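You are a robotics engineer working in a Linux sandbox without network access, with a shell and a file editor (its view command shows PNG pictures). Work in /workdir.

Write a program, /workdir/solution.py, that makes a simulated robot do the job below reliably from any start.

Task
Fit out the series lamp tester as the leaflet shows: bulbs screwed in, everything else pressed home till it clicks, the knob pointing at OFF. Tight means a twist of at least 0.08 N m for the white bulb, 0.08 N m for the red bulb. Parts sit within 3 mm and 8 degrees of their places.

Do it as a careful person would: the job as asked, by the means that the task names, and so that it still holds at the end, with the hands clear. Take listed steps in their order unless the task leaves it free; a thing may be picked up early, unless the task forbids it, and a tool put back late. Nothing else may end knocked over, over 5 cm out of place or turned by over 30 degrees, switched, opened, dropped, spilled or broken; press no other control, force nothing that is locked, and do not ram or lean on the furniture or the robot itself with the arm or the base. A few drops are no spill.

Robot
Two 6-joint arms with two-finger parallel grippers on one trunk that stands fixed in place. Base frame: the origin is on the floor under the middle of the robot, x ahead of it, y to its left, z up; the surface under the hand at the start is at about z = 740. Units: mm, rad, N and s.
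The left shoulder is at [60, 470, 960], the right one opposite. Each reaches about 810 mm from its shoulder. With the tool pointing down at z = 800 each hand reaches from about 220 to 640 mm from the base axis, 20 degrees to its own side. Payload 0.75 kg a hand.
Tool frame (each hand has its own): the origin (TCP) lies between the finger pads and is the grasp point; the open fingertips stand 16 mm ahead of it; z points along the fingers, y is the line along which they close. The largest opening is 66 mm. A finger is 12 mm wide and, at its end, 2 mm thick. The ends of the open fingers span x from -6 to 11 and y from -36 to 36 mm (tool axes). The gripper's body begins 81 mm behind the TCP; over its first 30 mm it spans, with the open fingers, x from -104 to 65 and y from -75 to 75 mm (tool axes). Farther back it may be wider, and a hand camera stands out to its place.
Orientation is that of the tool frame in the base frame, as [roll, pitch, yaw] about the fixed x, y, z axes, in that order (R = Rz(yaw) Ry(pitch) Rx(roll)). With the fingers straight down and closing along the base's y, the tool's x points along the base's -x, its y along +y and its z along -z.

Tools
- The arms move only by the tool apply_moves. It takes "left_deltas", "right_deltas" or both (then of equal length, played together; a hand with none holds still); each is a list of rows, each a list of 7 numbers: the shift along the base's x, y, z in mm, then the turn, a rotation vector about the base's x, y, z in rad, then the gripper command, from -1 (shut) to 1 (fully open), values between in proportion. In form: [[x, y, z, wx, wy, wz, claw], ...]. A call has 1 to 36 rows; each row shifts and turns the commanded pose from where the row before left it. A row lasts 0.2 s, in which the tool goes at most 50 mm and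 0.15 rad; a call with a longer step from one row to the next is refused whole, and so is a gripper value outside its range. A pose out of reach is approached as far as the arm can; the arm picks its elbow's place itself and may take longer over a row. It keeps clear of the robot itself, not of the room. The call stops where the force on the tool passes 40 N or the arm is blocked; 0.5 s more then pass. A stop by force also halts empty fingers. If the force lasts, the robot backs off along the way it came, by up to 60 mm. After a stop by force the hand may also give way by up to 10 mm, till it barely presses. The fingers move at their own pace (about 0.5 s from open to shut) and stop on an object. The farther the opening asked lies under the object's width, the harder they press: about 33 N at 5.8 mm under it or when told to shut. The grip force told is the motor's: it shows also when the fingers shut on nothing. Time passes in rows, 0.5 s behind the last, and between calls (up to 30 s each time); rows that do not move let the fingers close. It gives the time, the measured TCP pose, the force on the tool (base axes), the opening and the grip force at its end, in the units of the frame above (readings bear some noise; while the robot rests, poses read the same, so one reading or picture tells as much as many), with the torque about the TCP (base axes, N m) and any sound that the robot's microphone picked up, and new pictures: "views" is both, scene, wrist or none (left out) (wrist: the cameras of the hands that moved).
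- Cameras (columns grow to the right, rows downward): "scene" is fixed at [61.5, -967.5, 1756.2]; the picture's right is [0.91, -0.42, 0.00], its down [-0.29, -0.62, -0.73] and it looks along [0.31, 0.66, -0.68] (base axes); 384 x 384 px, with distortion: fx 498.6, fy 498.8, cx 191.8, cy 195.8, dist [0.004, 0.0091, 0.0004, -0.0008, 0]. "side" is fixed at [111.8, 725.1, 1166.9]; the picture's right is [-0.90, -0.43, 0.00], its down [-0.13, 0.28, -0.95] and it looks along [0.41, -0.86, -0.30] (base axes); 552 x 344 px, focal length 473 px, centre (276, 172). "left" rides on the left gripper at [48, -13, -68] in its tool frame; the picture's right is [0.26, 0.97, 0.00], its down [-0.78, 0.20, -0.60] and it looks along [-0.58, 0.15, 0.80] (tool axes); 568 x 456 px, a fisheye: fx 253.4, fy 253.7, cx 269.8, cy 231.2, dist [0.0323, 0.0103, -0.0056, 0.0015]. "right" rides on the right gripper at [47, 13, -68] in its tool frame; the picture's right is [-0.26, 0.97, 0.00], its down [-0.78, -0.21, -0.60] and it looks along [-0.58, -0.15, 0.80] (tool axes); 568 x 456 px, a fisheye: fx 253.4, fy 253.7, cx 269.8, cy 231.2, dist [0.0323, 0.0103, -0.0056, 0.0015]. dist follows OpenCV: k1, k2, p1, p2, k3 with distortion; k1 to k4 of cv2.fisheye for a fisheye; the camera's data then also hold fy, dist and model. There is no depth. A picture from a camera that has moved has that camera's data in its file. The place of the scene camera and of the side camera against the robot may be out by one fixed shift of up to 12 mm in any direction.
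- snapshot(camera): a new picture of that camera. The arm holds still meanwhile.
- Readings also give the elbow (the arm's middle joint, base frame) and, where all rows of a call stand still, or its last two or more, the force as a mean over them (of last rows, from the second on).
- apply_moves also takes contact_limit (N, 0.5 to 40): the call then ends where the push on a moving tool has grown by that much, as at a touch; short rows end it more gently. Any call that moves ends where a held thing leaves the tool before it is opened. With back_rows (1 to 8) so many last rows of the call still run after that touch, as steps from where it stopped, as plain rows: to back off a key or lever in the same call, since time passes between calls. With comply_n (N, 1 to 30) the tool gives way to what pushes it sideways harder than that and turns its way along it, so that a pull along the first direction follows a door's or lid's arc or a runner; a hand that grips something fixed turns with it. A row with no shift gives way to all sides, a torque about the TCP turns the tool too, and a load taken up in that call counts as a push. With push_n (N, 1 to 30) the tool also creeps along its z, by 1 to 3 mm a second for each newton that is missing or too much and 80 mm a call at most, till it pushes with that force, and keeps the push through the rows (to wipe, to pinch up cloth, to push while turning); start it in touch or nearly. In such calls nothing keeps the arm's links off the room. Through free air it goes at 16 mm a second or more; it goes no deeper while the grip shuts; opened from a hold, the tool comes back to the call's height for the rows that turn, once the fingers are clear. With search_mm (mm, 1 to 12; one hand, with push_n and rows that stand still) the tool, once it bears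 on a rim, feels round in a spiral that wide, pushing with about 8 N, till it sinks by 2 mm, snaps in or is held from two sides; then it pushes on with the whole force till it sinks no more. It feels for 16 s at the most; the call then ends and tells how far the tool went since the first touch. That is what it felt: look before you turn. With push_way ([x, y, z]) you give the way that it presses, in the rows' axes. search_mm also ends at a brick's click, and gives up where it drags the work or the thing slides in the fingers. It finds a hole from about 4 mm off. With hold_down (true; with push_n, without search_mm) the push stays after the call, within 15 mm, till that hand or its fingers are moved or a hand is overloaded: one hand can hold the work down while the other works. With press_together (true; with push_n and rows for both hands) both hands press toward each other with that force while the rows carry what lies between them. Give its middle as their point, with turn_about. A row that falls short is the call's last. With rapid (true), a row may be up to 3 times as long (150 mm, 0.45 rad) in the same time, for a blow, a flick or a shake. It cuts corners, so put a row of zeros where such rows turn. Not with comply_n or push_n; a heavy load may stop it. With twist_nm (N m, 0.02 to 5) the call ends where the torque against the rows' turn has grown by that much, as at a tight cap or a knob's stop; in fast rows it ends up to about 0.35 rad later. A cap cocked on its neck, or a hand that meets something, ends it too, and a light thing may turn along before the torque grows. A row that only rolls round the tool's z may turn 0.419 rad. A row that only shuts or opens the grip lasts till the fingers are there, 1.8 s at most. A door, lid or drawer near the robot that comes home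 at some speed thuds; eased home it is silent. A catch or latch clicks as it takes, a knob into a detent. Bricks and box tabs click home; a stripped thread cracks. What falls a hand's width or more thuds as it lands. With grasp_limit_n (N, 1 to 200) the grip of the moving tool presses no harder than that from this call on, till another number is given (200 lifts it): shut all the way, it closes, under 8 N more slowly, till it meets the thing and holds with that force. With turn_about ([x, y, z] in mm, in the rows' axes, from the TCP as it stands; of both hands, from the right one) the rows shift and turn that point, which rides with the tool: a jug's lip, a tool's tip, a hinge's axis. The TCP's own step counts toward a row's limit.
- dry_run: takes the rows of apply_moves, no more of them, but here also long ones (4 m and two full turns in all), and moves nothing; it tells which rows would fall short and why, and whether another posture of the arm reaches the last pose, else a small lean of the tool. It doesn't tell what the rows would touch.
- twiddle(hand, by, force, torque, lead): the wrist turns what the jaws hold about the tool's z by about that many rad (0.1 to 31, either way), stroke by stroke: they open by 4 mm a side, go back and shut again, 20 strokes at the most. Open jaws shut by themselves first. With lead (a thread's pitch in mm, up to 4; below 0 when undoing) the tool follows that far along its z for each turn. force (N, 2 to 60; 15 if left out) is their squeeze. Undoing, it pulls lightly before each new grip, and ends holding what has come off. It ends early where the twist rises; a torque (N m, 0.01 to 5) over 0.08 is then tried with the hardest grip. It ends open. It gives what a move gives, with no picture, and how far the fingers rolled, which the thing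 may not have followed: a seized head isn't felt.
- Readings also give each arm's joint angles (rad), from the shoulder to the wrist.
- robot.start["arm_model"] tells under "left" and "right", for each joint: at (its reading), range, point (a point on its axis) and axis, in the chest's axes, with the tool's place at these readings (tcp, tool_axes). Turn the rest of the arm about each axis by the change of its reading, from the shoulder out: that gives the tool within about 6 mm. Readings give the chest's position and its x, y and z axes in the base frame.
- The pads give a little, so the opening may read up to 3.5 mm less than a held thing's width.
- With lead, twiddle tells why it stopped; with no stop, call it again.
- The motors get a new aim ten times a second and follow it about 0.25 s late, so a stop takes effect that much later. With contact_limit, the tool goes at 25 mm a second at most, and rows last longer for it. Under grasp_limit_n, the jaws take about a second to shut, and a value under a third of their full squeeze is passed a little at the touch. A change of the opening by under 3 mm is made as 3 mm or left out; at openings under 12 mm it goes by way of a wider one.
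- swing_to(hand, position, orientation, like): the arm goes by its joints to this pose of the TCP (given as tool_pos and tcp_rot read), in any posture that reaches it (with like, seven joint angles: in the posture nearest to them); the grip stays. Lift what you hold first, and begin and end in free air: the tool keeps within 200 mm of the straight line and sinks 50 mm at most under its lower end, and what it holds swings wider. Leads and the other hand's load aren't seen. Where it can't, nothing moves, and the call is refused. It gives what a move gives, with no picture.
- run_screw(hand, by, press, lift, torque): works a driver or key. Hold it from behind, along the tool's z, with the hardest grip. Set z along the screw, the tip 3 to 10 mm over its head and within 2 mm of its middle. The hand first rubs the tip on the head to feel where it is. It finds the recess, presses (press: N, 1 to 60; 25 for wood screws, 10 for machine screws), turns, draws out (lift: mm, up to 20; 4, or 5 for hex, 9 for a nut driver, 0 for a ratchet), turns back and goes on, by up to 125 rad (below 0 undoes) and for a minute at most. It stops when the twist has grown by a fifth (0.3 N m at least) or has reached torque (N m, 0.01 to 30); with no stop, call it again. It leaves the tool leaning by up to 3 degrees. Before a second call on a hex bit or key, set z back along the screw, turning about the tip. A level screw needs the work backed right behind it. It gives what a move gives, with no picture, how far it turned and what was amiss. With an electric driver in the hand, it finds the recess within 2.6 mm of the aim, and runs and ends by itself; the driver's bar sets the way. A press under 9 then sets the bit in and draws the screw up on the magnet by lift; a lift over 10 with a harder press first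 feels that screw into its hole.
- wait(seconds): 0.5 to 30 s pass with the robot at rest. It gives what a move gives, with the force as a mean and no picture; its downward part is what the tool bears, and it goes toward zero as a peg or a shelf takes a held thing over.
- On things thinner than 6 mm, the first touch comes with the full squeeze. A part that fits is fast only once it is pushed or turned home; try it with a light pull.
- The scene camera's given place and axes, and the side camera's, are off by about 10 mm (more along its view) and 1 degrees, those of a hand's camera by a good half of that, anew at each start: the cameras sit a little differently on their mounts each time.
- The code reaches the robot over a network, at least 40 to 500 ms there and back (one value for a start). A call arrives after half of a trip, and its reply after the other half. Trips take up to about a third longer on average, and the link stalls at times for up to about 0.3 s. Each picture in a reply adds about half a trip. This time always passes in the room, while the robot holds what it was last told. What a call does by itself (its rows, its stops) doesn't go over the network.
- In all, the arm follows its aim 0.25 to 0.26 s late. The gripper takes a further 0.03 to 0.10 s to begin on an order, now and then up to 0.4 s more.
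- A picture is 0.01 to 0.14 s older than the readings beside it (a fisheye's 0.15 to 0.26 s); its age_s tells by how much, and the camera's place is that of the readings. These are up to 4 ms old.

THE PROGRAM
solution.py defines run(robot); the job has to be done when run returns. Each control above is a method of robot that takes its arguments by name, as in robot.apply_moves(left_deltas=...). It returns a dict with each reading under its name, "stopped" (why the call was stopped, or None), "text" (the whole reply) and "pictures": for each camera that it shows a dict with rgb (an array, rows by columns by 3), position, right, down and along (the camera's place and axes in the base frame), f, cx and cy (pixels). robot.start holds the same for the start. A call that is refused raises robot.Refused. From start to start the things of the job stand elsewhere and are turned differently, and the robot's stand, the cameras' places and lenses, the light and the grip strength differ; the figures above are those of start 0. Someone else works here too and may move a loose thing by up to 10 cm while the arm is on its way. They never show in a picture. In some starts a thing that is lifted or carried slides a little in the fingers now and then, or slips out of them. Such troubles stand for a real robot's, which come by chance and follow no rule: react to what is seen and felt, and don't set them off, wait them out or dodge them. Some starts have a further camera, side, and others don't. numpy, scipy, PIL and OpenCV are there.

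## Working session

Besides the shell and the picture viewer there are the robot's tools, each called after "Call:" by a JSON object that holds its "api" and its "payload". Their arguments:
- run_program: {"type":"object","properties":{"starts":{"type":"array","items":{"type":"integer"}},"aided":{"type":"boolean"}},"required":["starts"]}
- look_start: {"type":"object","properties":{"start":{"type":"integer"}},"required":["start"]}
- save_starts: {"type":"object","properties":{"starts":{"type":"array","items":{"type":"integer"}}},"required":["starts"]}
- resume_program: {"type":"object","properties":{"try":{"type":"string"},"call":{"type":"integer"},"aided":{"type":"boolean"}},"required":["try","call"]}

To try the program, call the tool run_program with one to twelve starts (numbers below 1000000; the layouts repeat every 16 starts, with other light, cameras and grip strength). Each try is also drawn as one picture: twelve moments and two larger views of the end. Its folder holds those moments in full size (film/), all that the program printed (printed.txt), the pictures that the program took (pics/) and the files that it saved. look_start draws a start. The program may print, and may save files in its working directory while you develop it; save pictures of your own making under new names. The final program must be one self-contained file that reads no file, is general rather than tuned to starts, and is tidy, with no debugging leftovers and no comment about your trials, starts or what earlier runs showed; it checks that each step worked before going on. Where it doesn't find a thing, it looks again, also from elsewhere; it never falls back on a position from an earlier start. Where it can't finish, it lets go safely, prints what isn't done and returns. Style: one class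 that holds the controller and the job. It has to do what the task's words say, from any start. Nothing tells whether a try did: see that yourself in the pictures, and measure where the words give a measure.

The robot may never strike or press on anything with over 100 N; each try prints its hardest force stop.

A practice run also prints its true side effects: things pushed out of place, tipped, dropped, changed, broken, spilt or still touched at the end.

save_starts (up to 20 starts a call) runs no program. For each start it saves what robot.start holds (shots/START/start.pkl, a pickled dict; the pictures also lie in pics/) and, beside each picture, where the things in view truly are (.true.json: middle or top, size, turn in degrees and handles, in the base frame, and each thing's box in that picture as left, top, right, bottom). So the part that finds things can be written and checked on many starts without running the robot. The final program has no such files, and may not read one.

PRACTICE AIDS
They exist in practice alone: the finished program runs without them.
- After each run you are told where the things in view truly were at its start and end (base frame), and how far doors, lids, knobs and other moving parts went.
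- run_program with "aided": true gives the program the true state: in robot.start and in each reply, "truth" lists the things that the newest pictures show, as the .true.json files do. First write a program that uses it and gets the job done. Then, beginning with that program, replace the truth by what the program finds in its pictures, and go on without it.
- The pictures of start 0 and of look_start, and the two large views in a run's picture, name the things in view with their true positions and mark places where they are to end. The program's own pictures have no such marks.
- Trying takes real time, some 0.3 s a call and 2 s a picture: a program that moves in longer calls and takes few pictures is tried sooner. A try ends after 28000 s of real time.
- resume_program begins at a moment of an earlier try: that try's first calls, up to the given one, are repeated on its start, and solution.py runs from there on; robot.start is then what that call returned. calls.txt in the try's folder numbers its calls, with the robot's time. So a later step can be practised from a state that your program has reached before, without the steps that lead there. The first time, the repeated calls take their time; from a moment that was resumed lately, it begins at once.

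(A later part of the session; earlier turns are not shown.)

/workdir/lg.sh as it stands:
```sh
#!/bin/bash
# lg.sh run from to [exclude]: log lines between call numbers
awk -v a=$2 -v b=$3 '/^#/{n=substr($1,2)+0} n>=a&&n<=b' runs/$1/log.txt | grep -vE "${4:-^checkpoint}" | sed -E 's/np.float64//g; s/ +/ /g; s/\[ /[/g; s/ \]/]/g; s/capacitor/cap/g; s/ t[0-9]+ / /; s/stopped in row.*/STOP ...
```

Call:
{"api": "run_program", "payload": {"starts": [1032,1018,1013,1034,1022,1089,1016,1091], "aided": true}}

```text
start 1032: the program ran to its end; ended at 2003 s after 831 calls; force stops 0; side effects: none; picture: runs/046_start1032/film.png
truly, at the start (base frame, mm): white bulb middle [609.0, 260.0, 769.0], turned -27.0 degrees; red bulb middle [699.0, 239.0, 762.0], turned -65.0 degrees; china fuse carrier middle [573.0, -261.0, 760.0], turned 162.0 degrees; china fuse carrier middle [493.0, -286.0, 760.0], turned -102.0 degrees; yellow test capacitor middle [445.0, 232.0, 761.0], turned 68.0 degrees; blue test capacitor middle [387.0, 202.0, 755.0], turned -178.0 degrees; green test capacitor middle [383.0, 128.0, 757.0], turned 108.0 degrees; black shorting link middle [512.0, -361.0, 755.0], turned 0.0 degrees; black shorting link middle [711.0, -321.0, 746.0], turned -84.0 degrees; black shorting link middle [681.0, -380.0, 755.0], turned 22.0 degrees; regulator knob middle [425.0, -339.0, 755.0], turned -71.0 degrees; orange neon lens middle [436.0, -268.0, 757.0], turned 91.0 degrees; series lamp tester middle [560.0, -15.0, 782.0], turned -90.0 degrees; tester job board middle [560.0, -15.0, 753.0], turned -90.0 degrees
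truly, at the end (base frame, mm): white bulb middle [608.0, 104.0, 831.0], turned -163.0 degrees; red bulb middle [609.0, 29.0, 831.0], turned -144.0 degrees; china fuse carrier middle [611.0, -126.0, 810.0], turned -89.0 degrees; china fuse carrier middle [610.0, -56.0, 810.0], turned 91.0 degrees; yellow test capacitor middle [510.0, 111.0, 815.0], turned 79.0 degrees; blue test capacitor middle [512.0, 62.0, 815.0], turned 99.0 degrees; green test capacitor middle [513.0, 7.0, 815.0], turned 151.0 degrees; black shorting link middle [547.0, -58.0, 810.0], turned 92.0 degrees; black shorting link middle [512.0, -58.0, 810.0], turned 91.0 degrees; black shorting link middle [477.0, -59.0, 810.0], turned 91.0 degrees; regulator knob middle [506.0, -132.0, 802.0], turned -90.0 degrees; orange neon lens middle [562.0, -15.0, 801.0], turned 41.0 degrees; blue work t-shirt middle [527.0, -512.0, 783.0], its own corners (two of the hem, then the upper outer ends) [[433.0, -520.0, 742.0], [537.0, -494.0, 742.0], [446.0, -637.0, 752.0], [459.0, -453.0, 741.0]], the middle of its top edge [636.0, -544.0, 744.0], 12% lying open
DONE MB 346 cpu 95 t 2002.5

start 1018: the program ran to its end; ended at 1911 s after 833 calls; force stops 0; side effects: none; picture: runs/046_start1018/film.png
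truly, at the start (base frame, mm): white bulb middle [690.0, 140.0, 760.0], turned 120.0 degrees; red bulb middle [585.0, 240.0, 786.0], turned -90.0 degrees; china fuse carrier middle [461.0, -428.0, 760.0], turned -90.0 degrees; china fuse carrier middle [578.0, -434.0, 758.0], turned -90.0 degrees; yellow test capacitor middle [468.0, 174.0, 761.0], turned 24.0 degrees; blue test capacitor middle [359.0, 127.0, 755.0], turned 71.0 degrees; green test capacitor middle [337.0, 241.0, 757.0], turned -54.0 degrees; black shorting link middle [362.0, -337.0, 746.0], turned 162.0 degrees; black shorting link middle [514.0, -291.0, 770.0], turned 98.0 degrees; black shorting link middle [410.0, -290.0, 770.0], turned -90.0 degrees; regulator knob middle [485.0, -370.0, 758.0], turned -90.0 degrees; orange neon lens middle [540.0, -346.0, 757.0], turned -142.0 degrees; series lamp tester middle [510.0, -65.0, 782.0], turned -90.0 degrees; tester job board middle [510.0, -65.0, 753.0], turned -90.0 degrees
truly, at the end (base frame, mm): white bulb middle [559.0, 52.0, 831.0], turned 38.0 degrees; red bulb middle [560.0, -23.0, 831.0], turned 162.0 degrees; china fuse carrier middle [561.0, -178.0, 810.0], turned -89.0 degrees; china fuse carrier middle [560.0, -108.0, 810.0], turned -89.0 degrees; yellow test capacitor middle [461.0, 61.0, 815.0], turned 92.0 degrees; blue test capacitor middle [462.0, 10.0, 815.0], turned -156.0 degrees; green test capacitor middle [463.0, -45.0, 815.0], turned 79.0 degrees; black shorting link middle [427.0, -110.0, 810.0], turned 91.0 degrees; black shorting link middle [462.0, -110.0, 810.0], turned 90.0 degrees; black shorting link middle [497.0, -109.0, 810.0], turned 90.0 degrees; regulator knob middle [456.0, -183.0, 802.0], turned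 -87.0 degrees; orange neon lens middle [513.0, -67.0, 801.0], turned 45.0 degrees; blue work t-shirt middle [477.0, -562.0, 784.0], its own corners (two of the hem, then the upper outer ends) [[383.0, -570.0, 743.0], [487.0, -544.0, 742.0], [396.0, -687.0, 752.0], [409.0, -503.0, 741.0]], the middle of its top edge [586.0, -594.0, 744.0], 12% lying open
#229 t505 TROUBLE the fingers did not close on it | F [-0.1  0.3  0.2] 40.3  
#476 t1030 TROUBLE it doesn't click home | F [-1.   0.4 -2.2] 0.0  
DONE MB 307 cpu 94 t 1911.2

start 1013: the program ran to its end; ended at 1775 s after 752 calls; force stops 0; side effects: none; picture: runs/046_start1013/film.png
truly, at the start (base frame, mm): white bulb middle [585.0, 160.0, 786.0], turned -90.0 degrees; red bulb middle [546.0, 232.0, 769.0], turned 93.0 degrees; china fuse carrier middle [603.0, -425.0, 760.0], turned -110.0 degrees; china fuse carrier middle [395.0, -398.0, 760.0], turned -170.0 degrees; yellow test capacitor middle [344.0, 167.0, 752.0], turned 47.0 degrees; blue test capacitor middle [272.0, 294.0, 755.0], turned -178.0 degrees; green test capacitor middle [344.0, 105.0, 757.0], turned -35.0 degrees; black shorting link middle [561.0, -325.0, 755.0], turned -106.0 degrees; black shorting link middle [378.0, -338.0, 753.0], turned -10.0 degrees; black shorting link middle [472.0, -347.0, 755.0], turned 0.0 degrees; regulator knob middle [450.0, -436.0, 754.0], turned 148.0 degrees; orange neon lens middle [446.0, -379.0, 757.0], turned 147.0 degrees; series lamp tester middle [510.0, -65.0, 782.0], turned -90.0 degrees; tester job board middle [510.0, -65.0, 753.0], turned -90.0 degrees; tester leaflet middle [769.0, 60.0, 873.0], turned -88.0 degrees; blue work t-shirt middle [477.0, -562.0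, 784.0], its own corners (two of the hem, then the upper outer ends) [[384.0, -570.0, 743.0], [487.0, -544.0, 742.0], [396.0, -687.0, 752.0], [409.0, -503.0, 741.0]], the middle of its top edge [586.0, -593.0, 744.0], 12% lying open
truly, at the end (base frame, mm): white bulb middle [560.0, 54.0, 831.0], turned -180.0 degrees; red bulb middle [561.0, -21.0, 831.0], turned 74.0 degrees; china fuse carrier middle [560.0, -106.0, 810.0], turned -89.0 degrees; china fuse carrier middle [561.0, -176.0, 810.0], turned -89.0 degrees; yellow test capacitor middle [462.0, 62.0, 815.0], turned 54.0 degrees; blue test capacitor middle [463.0, 12.0, 815.0], turned 101.0 degrees; green test capacitor middle [464.0, -43.0, 815.0], turned -112.0 degrees; black shorting link middle [428.0, -108.0, 810.0], turned 90.0 degrees; black shorting link middle [463.0, -108.0, 810.0], turned 92.0 degrees; black shorting link middle [498.0, -107.0, 810.0], turned 92.0 degrees; regulator knob middle [456.0, -181.0, 802.0], turned -88.0 degrees; orange neon lens middle [513.0, -65.0, 801.0], turned -122.0 degrees; blue work t-shirt middle [477.0, -562.0, 784.0], its own corners (two of the hem, then the upper outer ends) [[384.0, -570.0, 743.0], [487.0, -544.0, 742.0], [396.0, -687.0, 752.0], [409.0, -503.0, 741.0]], the middle of its top edge [586.0, -593.0, 744.0], 12% lying open
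DONE MB 308 cpu 67 t 1775.0

start 1034: the program ran to its end; ended at 1790 s after 859 calls; force stops 0; side effects: none; picture: runs/046_start1034/film.png
truly, at the start (base frame, mm): white bulb middle [690.0, 140.0, 760.0], turned 120.0 degrees; red bulb middle [585.0, 240.0, 786.0], turned -90.0 degrees; china fuse carrier middle [461.0, -428.0, 760.0], turned -90.0 degrees; china fuse carrier middle [578.0, -434.0, 758.0], turned -90.0 degrees; yellow test capacitor middle [468.0, 174.0, 761.0], turned 24.0 degrees; blue test capacitor middle [359.0, 127.0, 755.0], turned 71.0 degrees; green test capacitor middle [337.0, 241.0, 757.0], turned -54.0 degrees; black shorting link middle [362.0, -337.0, 746.0], turned 162.0 degrees; black shorting link middle [514.0, -291.0, 770.0], turned 98.0 degrees; black shorting link middle [410.0, -290.0, 770.0], turned -90.0 degrees; regulator knob middle [485.0, -370.0, 758.0], turned -90.0 degrees; orange neon lens middle [540.0, -346.0, 757.0], turned -142.0 degrees; series lamp tester middle [510.0, -65.0, 782.0], turned -90.0 degrees; tester job board middle [510.0, -65.0, 753.0], turned -90.0 degrees
truly, at the end (base frame, mm): white bulb middle [560.0, 52.0, 831.0], turned 25.0 degrees; red bulb middle [561.0, -23.0, 831.0], turned -56.0 degrees; china fuse carrier middle [561.0, -178.0, 810.0], turned -90.0 degrees; china fuse carrier middle [560.0, -108.0, 810.0], turned -90.0 degrees; yellow test capacitor middle [464.0, 61.0, 815.0], turned 40.0 degrees; blue test capacitor middle [464.0, 11.0, 815.0], turned 73.0 degrees; green test capacitor middle [464.0, -44.0, 815.0], turned 82.0 degrees; black shorting link middle [428.0, -110.0, 810.0], turned 90.0 degrees; black shorting link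 middle [463.0, -109.0, 810.0], turned 90.0 degrees; black shorting link middle [498.0, -109.0, 810.0], turned 91.0 degrees; regulator knob middle [455.0, -182.0, 802.0], turned -85.0 degrees; orange neon lens middle [513.0, -67.0, 801.0], turned 33.0 degrees; blue work t-shirt middle [477.0, -562.0, 784.0], its own corners (two of the hem, then the upper outer ends) [[383.0, -570.0, 743.0], [487.0, -544.0, 742.0], [396.0, -687.0, 752.0], [409.0, -503.0, 741.0]], the middle of its top edge [586.0, -594.0, 744.0], 12% lying open
#96 t200 TROUBLE the hand met something | F [-0.8  0.5 -3. ] 17.2  
#373 t741 TROUBLE it slipped out of the fingers | F [-1.1 -0.3 -0.4] 0.0 stopped in row 5 (right hand): the he#581 t1171 TROUBLE it slipped out of the fingers | F [ 1.1  0.  -0.2] 0.0 stopped in row 6 (left hand): the heDONE MB 294 cpu 98 t 1789.5

start 1022: the program ran to its end; ended at 1668 s after 754 calls; force stops 0; side effects: none; picture: runs/046_start1022/film.png
truly, at the start (base frame, mm): white bulb middle [567.0, 397.0, 768.0], turned 59.0 degrees; red bulb middle [533.0, 468.0, 768.0], turned 82.0 degrees; china fuse carrier middle [435.0, -87.0, 763.0], turned -180.0 degrees; china fuse carrier middle [633.0, -241.0, 757.0], turned -90.0 degrees; yellow test capacitor middle [323.0, 277.0, 752.0], turned -150.0 degrees; blue test capacitor middle [354.0, 407.0, 755.0], turned 93.0 degrees; green test capacitor middle [404.0, 383.0, 767.0], turned 144.0 degrees; black shorting link middle [522.0, -142.0, 755.0], turned 86.0 degrees; black shorting link middle [438.0, -179.0, 755.0], turned 52.0 degrees; black shorting link middle [376.0, -145.0, 750.0], turned -85.0 degrees; regulator knob middle [500.0, -213.0, 758.0], turned -141.0 degrees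; orange neon lens middle [388.0, -201.0, 757.0], turned -34.0 degrees; series lamp tester middle [510.0, 135.0, 782.0], turned -90.0 degrees; tester job board middle [510.0, 135.0, 753.0], turned -90.0 degrees; blue work t-shirt middle [477.0, -362.0, 784.0], its own corners (two of the hem, then the upper outer ends) [[383.0, -370.0, 743.0], [487.0, -344.0, 742.0], [396.0, -487.0, 752.0], [409.0, -303.0, 741.0]], the middle of its top edge [586.0, -394.0, 744.0], 12% lying open; yellow duster middle [572.0, 656.0, 764.0], its own corners [[624.0, 623.0, 741.0], [656.0, 723.0, 747.0], [565.0, 736.0, 770.0], [499.0, 511.0, 749.0]], 21% lying open
truly, at the end (base frame, mm): white bulb middle [562.0, 250.0, 831.0], turned 140.0 degrees; red bulb middle [562.0, 175.0, 831.0], turned 152.0 degrees; china fuse carrier middle [561.0, 90.0, 810.0], turned -90.0 degrees; china fuse carrier middle [562.0, 20.0, 810.0], turned -90.0 degrees; yellow test capacitor middle [465.0, 260.0, 815.0], turned 98.0 degrees; blue test capacitor middle [465.0, 210.0, 815.0], turned 69.0 degrees; green test capacitor middle [465.0, 155.0, 815.0], turned 61.0 degrees; black shorting link middle [464.0, 90.0, 810.0], turned 91.0 degrees; black shorting link middle [429.0, 90.0, 810.0], turned 90.0 degrees; black shorting link middle [499.0, 90.0, 810.0], turned 90.0 degrees; regulator knob middle [456.0, 17.0, 802.0], turned -90.0 degrees; orange neon lens middle [515.0, 132.0, 801.0], turned -122.0 degrees; blue work t-shirt middle [477.0, -362.0, 784.0], its own corners (two of the hem, then the upper outer ends) [[383.0, -370.0, 743.0], [487.0, -344.0, 742.0], [396.0, -487.0, 752.0], [409.0, -303.0, 741.0]], the middle of its top edge [586.0, -394.0, 744.0], 12% lying open; dark running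 coil middle [465.0, -570.0, 774.0], turned 0.0 degrees; bright starting coil middle [535.0, -570.0, 774.0], turned 0.0 degrees
#364 t751 TROUBLE the hand met something | F [ 3.6 -6.5 -2.2] 34.6  
DONE MB 295 cpu 107 t 1668.0

start 1089: the program ran to its end; ended at 1922 s after 746 calls; force stops 0; side effects: none; picture: runs/046_start1089/film.png
truly, at the start (base frame, mm): white bulb middle [721.0, 347.0, 760.0], turned -145.0 degrees; red bulb middle [729.0, 464.0, 760.0], turned 144.0 degrees; china fuse carrier middle [589.0, -275.0, 760.0], turned -105.0 degrees; china fuse carrier middle [575.0, -180.0, 760.0], turned 70.0 degrees; yellow test capacitor middle [362.0, 228.0, 752.0], turned 73.0 degrees; blue test capacitor middle [328.0, 353.0, 755.0], turned -57.0 degrees; green test capacitor middle [508.0, 439.0, 766.0], turned 57.0 degrees; black shorting link middle [469.0, -187.0, 755.0], turned -25.0 degrees; black shorting link middle [518.0, -240.0, 755.0], turned -160.0 degrees; black shorting link middle [653.0, -157.0, 746.0], turned 16.0 degrees; regulator knob middle [422.0, -264.0, 758.0], turned -64.0 degrees; orange neon lens middle [420.0, -220.0, 757.0], turned -90.0 degrees; series lamp tester middle [510.0, 85.0, 782.0], turned -90.0 degrees; tester job board middle [510.0, 85.0, 753.0], turned -90.0 degrees; blue work t-shirt middle [477.0, -412.0, 784.0], its own corners (two of the hem, then the upper outer ends) [[384.0, -420.0, 743.0], [487.0, -394.0, 742.0], [396.0, -537.0, 752.0], [409.0, -353.0, 741.0]], the middle of its top edge [586.0, -443.0, 744.0], 12% lying open
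truly, at the end (base frame, mm): white bulb middle [558.0, 203.0, 831.0], turned 171.0 degrees; red bulb middle [559.0, 128.0, 831.0], turned 82.0 degrees; china fuse carrier middle [559.0, 43.0, 810.0], turned 91.0 degrees; china fuse carrier middle [561.0, -27.0, 810.0], turned -89.0 degrees; yellow test capacitor middle [460.0, 211.0, 815.0], turned 46.0 degrees; blue test capacitor middle [461.0, 161.0, 815.0], turned -176.0 degrees; green test capacitor middle [462.0, 106.0, 815.0], turned -15.0 degrees; black shorting link middle [462.0, 41.0, 810.0], turned 91.0 degrees; black shorting link middle [497.0, 42.0, 810.0], turned 93.0 degrees; black shorting link middle [427.0, 40.0, 810.0], turned 93.0 degrees; regulator knob middle [455.0, -32.0, 802.0], turned -87.0 degrees; orange neon lens middle [512.0, 84.0, 801.0], turned -48.0 degrees; blue work t-shirt middle [477.0, -412.0, 784.0], its own corners (two of the hem, then the upper outer ends) [[384.0, -420.0, 743.0], [487.0, -394.0, 742.0], [396.0, -537.0, 752.0], [409.0, -353.0, 741.0]], the middle of its top edge [586.0, -443.0, 744.0], 12% lying open
#329 t800 TROUBLE it didn't find its socket | F [-7.8 -4.5  0.1] 55.0  
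DONE MB 345 cpu 82 t 1921.4

start 1016: the program ran to its end; ended at 2031 s after 896 calls; force stops 0; side effects: none; picture: runs/046_start1016/film.png
truly, at the start (base frame, mm): white bulb middle [609.0, 260.0, 769.0], turned -27.0 degrees; red bulb middle [699.0, 239.0, 762.0], turned -65.0 degrees; china fuse carrier middle [573.0, -261.0, 760.0], turned 162.0 degrees; china fuse carrier middle [493.0, -286.0, 760.0], turned -102.0 degrees; yellow test capacitor middle [445.0, 232.0, 761.0], turned 68.0 degrees; blue test capacitor middle [387.0, 202.0, 755.0], turned -178.0 degrees; green test capacitor middle [383.0, 128.0, 757.0], turned 108.0 degrees; black shorting link middle [512.0, -361.0, 755.0], turned 0.0 degrees; black shorting link middle [711.0, -321.0, 746.0], turned -84.0 degrees; black shorting link middle [681.0, -380.0, 755.0], turned 22.0 degrees; regulator knob middle [425.0, -339.0, 755.0], turned -71.0 degrees; orange neon lens middle [436.0, -268.0, 757.0], turned 91.0 degrees; series lamp tester middle [560.0, -15.0, 782.0], turned -90.0 degrees; tester job board middle [560.0, -15.0, 753.0], turned -90.0 degrees; blue work t-shirt middle [527.0, -512.0, 784.0], its own corners (two of the hem, then the upper outer ends) [[433.0, -520.0, 743.0], [537.0, -494.0, 742.0], [446.0, -637.0, 752.0], [459.0, -453.0, 741.0]], the middle of its top edge [636.0, -544.0, 744.0], 12% lying open
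truly, at the end (base frame, mm): white bulb middle [607.0, 105.0, 831.0], turned 116.0 degrees; red bulb middle [609.0, 30.0, 831.0], turned -160.0 degrees; china fuse carrier middle [611.0, -125.0, 810.0], turned -89.0 degrees; china fuse carrier middle [609.0, -55.0, 810.0], turned 91.0 degrees; yellow test capacitor middle [510.0, 112.0, 815.0], turned 78.0 degrees; blue test capacitor middle [511.0, 62.0, 815.0], turned -173.0 degrees; green test capacitor middle [513.0, 7.0, 815.0], turned 150.0 degrees; black shorting link middle [547.0, -57.0, 810.0], turned 92.0 degrees; black shorting link middle [512.0, -58.0, 810.0], turned 91.0 degrees; black shorting link middle [477.0, -59.0, 810.0], turned 91.0 degrees; regulator knob middle [506.0, -131.0, 802.0], turned -89.0 degrees; orange neon lens middle [562.0, -15.0, 801.0], turned 135.0 degrees; blue work t-shirt middle [527.0, -512.0, 783.0], its own corners (two of the hem, then the upper outer ends) [[433.0, -520.0, 743.0], [537.0, -494.0, 742.0], [446.0, -637.0, 752.0], [459.0, -453.0, 741.0]], the middle of its top edge [636.0, -544.0, 744.0], 12% lying open
#143 t345 TROUBLE it didn't find its socket | F [-1.1  0.1 -1. ] 30.5  
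#432 t1001 TROUBLE it didn't find its socket | F [-3.3 -0.7 -1.6] 55.0  
DONE MB 302 cpu 88 t 2030.6

start 1091: the program ran to its end; ended at 2114 s after 851 calls; force stops 0; side effects: none; picture: runs/046_start1091/film.png
truly, at the start (base frame, mm): white bulb middle [585.0, 310.0, 786.0], turned -90.0 degrees; red bulb middle [676.0, 488.0, 760.0], turned -93.0 degrees; china fuse carrier middle [664.0, -146.0, 757.0], turned 18.0 degrees; china fuse carrier middle [516.0, -213.0, 760.0], turned 127.0 degrees; yellow test capacitor middle [324.0, 317.0, 752.0], turned -119.0 degrees; blue test capacitor middle [319.0, 233.0, 755.0], turned -86.0 degrees; green test capacitor middle [535.0, 416.0, 767.0], turned 28.0 degrees; black shorting link middle [581.0, -247.0, 755.0], turned 87.0 degrees; black shorting link middle [650.0, -207.0, 751.0], turned 11.0 degrees; black shorting link middle [387.0, -171.0, 755.0], turned -2.0 degrees; regulator knob middle [407.0, -287.0, 754.0], turned 97.0 degrees; orange neon lens middle [518.0, -312.0, 750.0], turned 116.0 degrees; dark running coil middle [465.0, -720.0, 774.0], turned 0.0 degrees; dark running coil middle [465.0, -620.0, 774.0], turned 0.0 degrees; bright starting coil middle [465.0, -770.0, 774.0], turned 0.0 degrees; bright starting coil middle [535.0, -720.0, 774.0], turned 0.0 degrees
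truly, at the end (base frame, mm): white bulb middle [557.0, 202.0, 831.0], turned -130.0 degrees; red bulb middle [559.0, 127.0, 831.0], turned 173.0 degrees; china fuse carrier middle [561.0, -28.0, 810.0], turned 91.0 degrees; china fuse carrier middle [559.0, 42.0, 810.0], turned 91.0 degrees; yellow test capacitor middle [460.0, 210.0, 815.0], turned 60.0 degrees; blue test capacitor middle [461.0, 160.0, 815.0], turned 46.0 degrees; green test capacitor middle [462.0, 105.0, 815.0], turned 22.0 degrees; black shorting link middle [462.0, 40.0, 810.0], turned 92.0 degrees; black shorting link middle [427.0, 40.0, 810.0], turned 91.0 degrees; black shorting link middle [497.0, 41.0, 810.0], turned 91.0 degrees; regulator knob middle [455.0, -33.0, 802.0], turned -90.0 degrees; orange neon lens middle [512.0, 83.0, 801.0], turned 144.0 degrees; blue work t-shirt middle [477.0, -411.0, 782.0], its own corners (two of the hem, then the upper outer ends) [[383.0, -420.0, 743.0], [487.0, -394.0, 742.0], [396.0, -538.0, 752.0], [409.0, -353.0, 741.0]], the middle of its top edge [586.0, -444.0, 744.0], 12% lying open
#107 t271 TROUBLE it didn't find its socket | F [ 3.1  2.9 -2.3] 16.1  
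#546 t1341 TROUBLE it didn't find its socket | F [ 1.6 -1.6 -2.2] 33.5  
DONE MB 307 cpu 97 t 2113.5
```

```bash
cd /workdir; rm -rf src_bak14; cp -r src src_bak14; X='^checkpoint|inspected'; ./lg.sh 045_start1065 268 300 "$X" 130; echo; ./lg.sh 046_start1034 80 110 "$X" 130; echo; ./lg.sh 046_start1022 355 375 "$X" 130; echo; ./lg.sh 046_start1018 445 490 "$X" 130
```

```text
#270 plan fuse 3.61 right [0.49 -0.12 -0.86] [False, False] | F [4.7 0.4 -1.6] 66.0 
#272 before the grip [-0.19 -0.42 0.1 -0.01 0. 0.] 0.66 0.96 0.54 | F [5.2 2.9 -2.] 35.1 
#277 TROUBLE the hand met something | F [0.9 1.3 -2.5] 35.1 
#281 plan fuse 3.61 right [0.5 -0.1 -0.86] [False, False] | F [-6.7 -1.3 0.3] 66.0 
#283 before the grip [-0.12 -0.07 0.02 -0.01 0. -0.] 0.67 0.96 0.53 | F [5.1 2.7 -2.4] 35.1 
#287 TROUBLE the hand met something | F [2.1 1. -1.6] 35.1 
#291 plan fuse 3.70 right [0.69 -0.15 -0.71] [False, False] | F [-6.3 -0.5 1.] 66.0 
#293 before the grip [0.06 0.08 0.04 -0.01 0. -0.] 0.78 0.95 0.48 | F [0.9 0.3 1.8] 35.1 
#297 at the grip [2.35 -0.19 4.16] 0.02 | F [-6.1 -3. 10.7] 34.3 
#298 gap 20.80 22 | F [-2.4 -1.1 7.9] 20.8 
#300 in hand [-0.18 0.75 0.15 0. -0. -0.] 0.55 (err [-1. 0. -0.] tilt 91/90) | F [3.8 2. -3.6] 20.8 

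#80 plan lens 1.20 right [-0.22 0.09 -0.97] [True] | F [-6.5 -0.3 0.6] 65.9 
#82 before the grip [0.21 -0.09 -0.02 -0. -0. -0.] 0.62 0.87 0.62 | F [-4.6 -1.2 0.7] 31.0 
#88 at the grip [-2.49 -0.54 -0.73] 0.01 | F [-4.2 -1. 0.9] 31.0 
#89 gap 17.20 18 | F [-3.3 -0.6 0.8] 17.2 
#91 in hand [3.41 -0.09 -9.44 -0. -0.35 -0.] 0.61 (err [-1. 3. 9.] tilt 22/0) | F [-0.6 -0.2 -2.7] 17.2 
#93 in hand [-0.07 -0.21 0.36 -0. -0. -0.] 0.54 (err [-1. -2. 8.] tilt 1/22) | F [-0.4 -0.4 0.9] 17.2 
#95 in hand [0.04 -0.09 -0.01 -0. -0.01 -0.] 0.53 (err [-1. -1. 8.] tilt 1/15) | F [-1.8 1.4 10.7] 17.2 
#96 TROUBLE the hand met something | F [-0.8 0.5 -3.] 17.2 
#99 in hand [0.08 -0.1 -0.02 -0. 0. -0.] 0.37 (err [2. 9. 1.] tilt 84/69) | F [-0.2 -1.6 1.] 17.2 
#101 set down [-200. -160. 13.54] [0.2 -2.55 -1.93] | F [-1.8 -3.9 1.8] 17.2 
#110 plan lens 1.66 right [-0.08 -0.64 -0.76] [True] | F [2.6 0.5 -2.8] 66.0 

#358 before the grip [0.05 0.01 -0.1 -0. -0.01 -0.] 0.75 0.93 0.72 | F [-3.2 6.2 0.6] 34.6 
#364 TROUBLE the hand met something | F [3.6 -6.5 -2.2] 34.6 

#445 confirm [0.12 -0.4 0.74 -0.09 0.48 0.] 0.26 0.43 (err [0. -0. 0.] tilt 0/0) | F [-2.9 7.5 -0.2] 65.7 
== blue cap [-45. 75.] MB 307 cpu 67
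#449 plan blue cap 1.32 left [0.16 0.23 -0.96] [True] | F [5.8 -5. -1.] 65.7 
#451 before the grip [-0.22 0.3 -0.09 0. -0. 0.01] 0.50 0.95 0.54 | F [3.4 -4.7 -1.7] 42.6 
#454 at the grip [0.98 -0.84 -0.] 0.00 | F [-2.8 3.8 1.4] 42.6 
#455 gap 28.50 30 | F [-1.8 1.9 1.6] 28.5 
#457 in hand [1.13 1.51 -1.37 0. 0.01 -0.02] 0.54 (err [-0. 1. 1.] tilt 91/90) | F [2.8 -4.2 -2.1] 28.5 
#459 in hand [0.09 0.01 -0.04 0. 0. -0.] 0.41 (err [-2. 1. -2.] tilt 0/1) | F [0.6 -0.9 1.2] 28.5 
#461 in hand [0.05 -0.03 -0.03 -0. 0. 0.] 0.51 (err [-2. 0. -2.] tilt 0/2) | F [-2.4 2.9 1.8] 28.5 
#462 touch [-1.44 0.02 10.93] | F [-4. 4.4 4.6] 28.5 
#463 wiggled [0.59 -2.12 9.48] | F [2. -2.8 2.6] 28.5 
#464 push 7 3 [1.05 -0.46 7.54] 0.02 | F [-7.6 8.5 13.] 28.5 
#465 push 11 4 [1.32 -0.68 7.36] 0.02 | F [-7.3 8.7 13.8] 28.5 
#466 push 15 5.40 [1.4 -0.8 7.15] 0.02 | F [-6.3 7.5 14.6] 28.5 
#467 eased [1.89 -3.03 7.26] | F [-3.2 2.7 -0.5] 28.5 
#469 press with left [0.34 0. -0.94] 0.01 7.25 | F [2.9 -2.5 -3.7] 53.6 
#473 tip on [0.2 -1.54 1.74] 0.01 lean [0.28 0.17 0.] | F [1.1 -2.4 2.] 0.0 
#474 push 10 6 [-2.16 1.38 -9.87] 0.02 | F [1.1 -1.3 1.5] 0.0 
#476 TROUBLE it doesn't click home | F [-1. 0.4 -2.2] 0.0 
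```

```bash
cd /workdir; X='^checkpoint|inspected|push|grip|gap'; ./lg.sh 046_start1089 296 365 "$X" 120; echo; ./lg.sh 046_start1016 400 440 "$X" 120; echo;  ./lg.sh 046_start1016 118 144 "$X" 120; echo; ./lg.sh 046_start1091 80 108 "$X" 120
```

```text
#301 confirm [-0.12 0.01 1.23 -0.14 -0.35 1.44] 0.55 0.67 (err [-0. -0. 0.] tilt 0/0) | F [-4.6 -3. 0.4] 65.8 
== fuse [50. -45.] MB 345 cpu 40
#305 plan fuse 1.98 right [0.33 -0.37 -0.87] [True] | F [2.6 0.8 -0.1] 65.8 
#312 in hand [0.47 -0.85 -0.71 -0. 0.02 0.] 0.55 (err [-1. 0. 0.] tilt 89/90) | F [-0.3 -0.5 -3.2] 55.0 
#314 in hand [-0.12 0.04 0.41 -0. 0.02 0.] 0.57 (err [0. -0. -1.] tilt 2/2) | F [0.3 -0.2 0.8] 55.0 
#316 in hand [0.03 -0.03 -0.33 -0. -0.01 0.] 0.56 (err [0. 0. -0.] tilt 1/2) | F [-4.5 -2.8 1.3] 55.0 
#318 touch [0.71 0.51 11.47] | F [-4.5 -2.8 1.8] 55.0 
#319 wiggled [0.85 1.22 17.92] | F [-11. -7. 3.9] 55.0 
#320 wiggled [0.01 1.13 13.71] | F [-8.3 -5.5 2.6] 55.0 
#321 wiggled [-0.32 0.49 14.25] | F [-6. -3.6 2.6] 55.0 
#324 in hand [0.07 0.01 -0.03 -0. -0. -0.] 0.56 (err [1. -1. -0.] tilt 0/1) | F [9.6 5.5 -3.3] 55.0 
#325 touch [0.93 1.71 18.91] | F [-13.4 -8. 3.8] 55.0 
#326 wiggled [1.4 1.49 18.61] | F [-9.1 -6. 3.6] 55.0 
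#327 wiggled [3.09 1.11 18.2] | F [-3.4 -2.3 2.6] 55.0 
#328 wiggled [2.43 -0.13 16.92] | F [-5.1 -3.2 2.5] 55.0 
#329 TROUBLE it didn't find its socket | F [-7.8 -4.5 0.1] 55.0 
#332 in hand [-0.17 0.03 0.27 0. 0.01 -0.] 0.61 (err [-1. -2. -1.] tilt 89/90) | F [0.3 -0.4 0.6] 55.0 
#334 set down [-190. -220. 11.1] [-2.28 -0.03 -0.55] | F [-4.4 -4.2 8.1] 55.0 
#341 plan fuse 3.03 right [-0. 0.01 -1.] [False, False] | F [-1.3 -3.4 0.5] 65.9 
#351 in hand [0.97 -0.53 -1.61 0.02 0. 0.] 0.00 (err [-2. -1. 0.] tilt 89/90) | F [-0.1 -0.5 -3.3] 21.0 
#353 in hand [-0.04 0.07 0.1 -0. -0. -0.] 0.00 (err [-1. -1. -0.] tilt 91/91) | F [-3.4 -6.1 0.2] 21.0 
#355 set down [-190. -75. 10.9] [0.39 -0.72 0.09] | F [-0.6 -1.6 3.] 21.0 
#363 plan fuse 1.73 left [-0. -0.71 -0.7] [True] | F [-1.8 6.4 0.5] 65.9 

#403 confirm [0.39 0.08 -0.09 0.95 -0.39 -0.19] 0.42 0.31 (err [0. 0. -1.] tilt 1/0) | F [0.5 0.2 1.5] 65.8 
== fuse [50. -115.] MB 302 cpu 60
#407 plan fuse 2.66 right [-0.24 0.09 -0.97] [True, False] | F [-1. -0.5 1.] 65.8 
#415 in hand [-1.5 -0.68 -0.35 0.01 -0.01 0.01] 0.65 (err [1. 0. -1.] tilt 89/90) | F [3.1 1.2 -2.5] 55.0 
#417 in hand [0.03 -0.09 0.29 0.01 0.01 -0.] 0.39 (err [-0. -0. -0.] tilt 1/1) | F [0.2 0.1 0.6] 55.0 
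#419 in hand [0.06 -0.01 0.07 0. 0.01 -0.] 0.39 (err [0. -0. -0.] tilt 1/1) | F [-7.9 -2.2 1.7] 55.0 
#420 touch [-0.5 0.81 12.63] | F [-10. -3.4 6.4] 55.0 
#421 wiggled [0.68 0.82 12.52] | F [-3.4 -1.9 5.6] 55.0 
#422 wiggled [0.82 1.01 12.51] | F [-3.3 -1.6 5.1] 55.0 
#423 wiggled [0.16 0.5 12.53] | F [-7.2 -2.7 6.2] 55.0 
#426 in hand [-0.02 -0.01 0.14 -0. 0.02 0.] 0.48 (err [1. 1. -1.] tilt 1/1) | F [9. 3. -4.4] 55.0 
#428 touch [-0.77 -0.52 11.54] | F [-7.9 -2.2 4.6] 55.0 
#429 wiggled [-0.23 -0.58 10.17] | F [-2.4 -0.7 3.9] 55.0 
#430 wiggled [-0.02 -0.34 10.24] | F [-5.5 -1.7 3.9] 55.0 
#431 wiggled [0.05 -0.24 10.11] | F [0.6 -0.7 3.8] 55.0 
#432 TROUBLE it didn't find its socket | F [-3.3 -0.7 -1.6] 55.0 
#436 in hand [0.15 0.05 -0.51 -0.01 -0.02 0.] 0.00 (err [1. -0. -2.] tilt 92/92) | F [-0. -0.6 0.8] 55.0 
#438 set down [-190. -220. 11.57] [-0.49 -0.21 -0.59] | F [-0.6 -0.5 1.6] 55.0 

#118 plan knob 1.27 right [0.66 -0.07 -0.75] [True] | F [4.2 0.6 -1.5] 65.9 
#125 in hand [-0.87 -0.39 -0.38 -0. 0. 0.] 0.66 (err [1. -1. -1.] tilt 27/26 yaw 22/17) | F [2.7 2.5 -2.9] 30.7 
#127 in hand [0.17 0.03 0.03 0. 0. 0.] 0.56 (err [-0. 0. -1.] tilt 0/1 yaw -0/-2) | F [-5. -4.9 0.1] 30.7 
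#129 in hand [-0.05 0.02 0.08 -0. 0. 0.] 0.53 (err [-0. -0. -1.] tilt 0/1 yaw -0/-2) | F [-4.3 -4.3 0.6] 30.7 
#130 touch [1.54 2.48 13.22] | F [-1.3 -0.7 4.7] 30.7 
#131 wiggled [3.53 0.31 12.73] | F [-2. -1.8 4.8] 30.7 
#132 wiggled [4.97 -0.78 12.8] | F [0.6 0.5 8.1] 30.7 
#133 wiggled [4.75 -1.64 12.21] | F [0.9 1.3 7.] 30.7 
#136 in hand [-0.2 0.09 -0.11 -0. -0.01 0.01] 0.52 (err [-1. 0. -2.] tilt 1/3 yaw -0/-2) | F [5.8 5.3 -1.7] 30.7 
#139 touch [-0.14 1.65 12.8] | F [-2.9 -1.1 4.6] 30.7 
#140 wiggled [2.33 -0.29 12.58] | F [-2.5 -1.8 4.5] 30.7 
#141 wiggled [4.2 -1.15 12.66] | F [1.3 0.8 5.2] 30.5 
#142 wiggled [2.27 -2.54 12.31] | F [-2.5 -2. 5.2] 30.5 
#143 TROUBLE it didn't find its socket | F [-1.1 0.1 -1.] 30.5 

#89 in hand [-0.46 -0.27 1.43 0. 0.02 -0.] 0.47 | F [-6.3 -2.6 0.4] 20.6 
#91 in hand [-0.18 -0.09 -0.11 0. 0.01 -0.] 0.47 (err [-0. 1. 1.] tilt 1/102) | F [-3.2 -3.4 1.2] 20.6 
#93 in hand [0.94 0.19 -1.26 -0. -0.03 0.] 0.40 (err [-2. 0. 1.] tilt 2/101) | F [0.6 0.8 1.3] 20.6 
#95 touch [2.6 1.4 11.37] | F [-2.8 -2.5 6.3] 20.4 
#96 wiggled [3.57 2.69 8.52] | F [4.5 4.6 3.4] 16.0 
#97 wiggled [3.01 3.06 8.12] | F [2.8 3.6 5.8] 16.0 
#98 wiggled [2.2 2.25 8.74] | F [0.5 0.8 4.8] 16.0 
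#101 in hand [-1.64 0.19 0.69 -0. 0.15 0.] 0.32 (err [-2. -3. 0.] tilt 9/91) | F [6. 6.7 -2.4] 16.0 
#103 touch [-0.31 1.73 10.32] | F [-3.4 -3.2 6.5] 16.0 
#104 wiggled [5.77 -0.95 9.96] | F [1.5 1.1 4.9] 16.0 
#105 wiggled [3.89 -1.19 9.47] | F [-2.4 -3.1 6.] 16.0 
#106 wiggled [1.7 -0.02 8.74] | F [-0.3 -0.8 4.6] 16.1 
#107 TROUBLE it didn't find its socket | F [3.1 2.9 -2.3] 16.1 
```

```bash
cd /workdir && cat build.sh && ls && diff -rq src src_bak14; ./build.sh; python3 lint.py; wc solution.py
```

```text
#!/bin/bash
# build.sh [tail]: with a tail, the dev build (src + tap + tail); without, the final program
cd /workdir
if [ -n "$1" ]; then cat src/[a-y]_*.py tap.py $1 > solution.py
else cat src/[a-z]_*.py | grep -v '#DBG' | sed 's/#REAL //; s/except Trouble as trouble:  #ANON/except Trouble:/' > solution.py; fi
python3 -m py_compile solution.py && wc -l solution.py
__pycache__
b1.py
b2.py
b3.py
build.sh
c1.py
c2.py
c3.py
c4.py
c5.py
c6.py
c7.py
c8.py
c9.py
d1.py
dev.py
e1.py
e10.py
e11.py
e12.py
e13.py
e14.py
e15.py
e16.py
e17.py
e18.py
e19.py
e2.py
e20.py
e21.py
e22.py
e23.py
e24.py
e25.py
e26.py
e27.py
e28.py
e29.py
e3.py
e30.py
e31.py
e32.py
e4.py
e5.py
e6.py
e7.py
e8.py
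e9.py
ed.py
exp10.py
exp11.py
exp12.py
exp13.py
exp14.py
exp15.py
exp16.py
exp2.py
exp3.py
exp4.py
exp5.py
exp6.py
exp7.py
exp8.py
exp9.py
explore_lib.py
final_036.py
fitbench.py
fitfinger.py
fitpaints.py
fitparts.py
full.py
lg.sh
lint.py
m1.py
mon.py
pics
rp.py
runs
sfm.py
shots
solution.py
src
src_bak10
src_bak11
src_bak12
src_bak13
src_bak14
src_bak5
src_bak6
src_bak7
src_bak8
src_bak9
start0
surv.py
surv2.py
survey.py
t1.py
t10.py
t11.py
t12.py
t13.py
t14.py
t15.py
t16.py
t17.py
t18.py
t19.py
t2.py
t20.py
t21.py
t22.py
t23.py
t24.py
t25.py
t26.py
t27.py
t28.py
t29.py
t3.py
t30.py
t31.py
t32.py
t33.py
t34.py
t35.py
t4.py
t5.py
t6.py
t7.py
t8.py
t9.py
tap.py
u1.py
u2.py
u3.py
u4.py
u5.py
u6.py
u7.py
u8.py
u9.py
v
w1.py
w2.py
w3.py
x1.py
x2.py
x3.py
x4.py
x5.py
x6.py
y1.py
y2.py
y3.py
y4.py
y5.py
z1.py
z2.py
z3.py
z4.py
z5.py
z6.py
z7.py
z8.py
z9.py
2394 solution.py
unused def run
undefined set()
longest [(142, 1450), (140, 2316), (140, 1892), (140, 964), (140, 491), (139, 2216), (139, 789), (139, 514)] 1
[(393, '# Per paint: hue (two log ratios), the way in which it varies most, its spread along and across that, its log brightness.'), (541, '# Cross-sections of a finger in tool axes: z, least x, greatest x, thickness.')]
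triple blanks 0 trailing 0
  2394  15436 123633 solution.py
```

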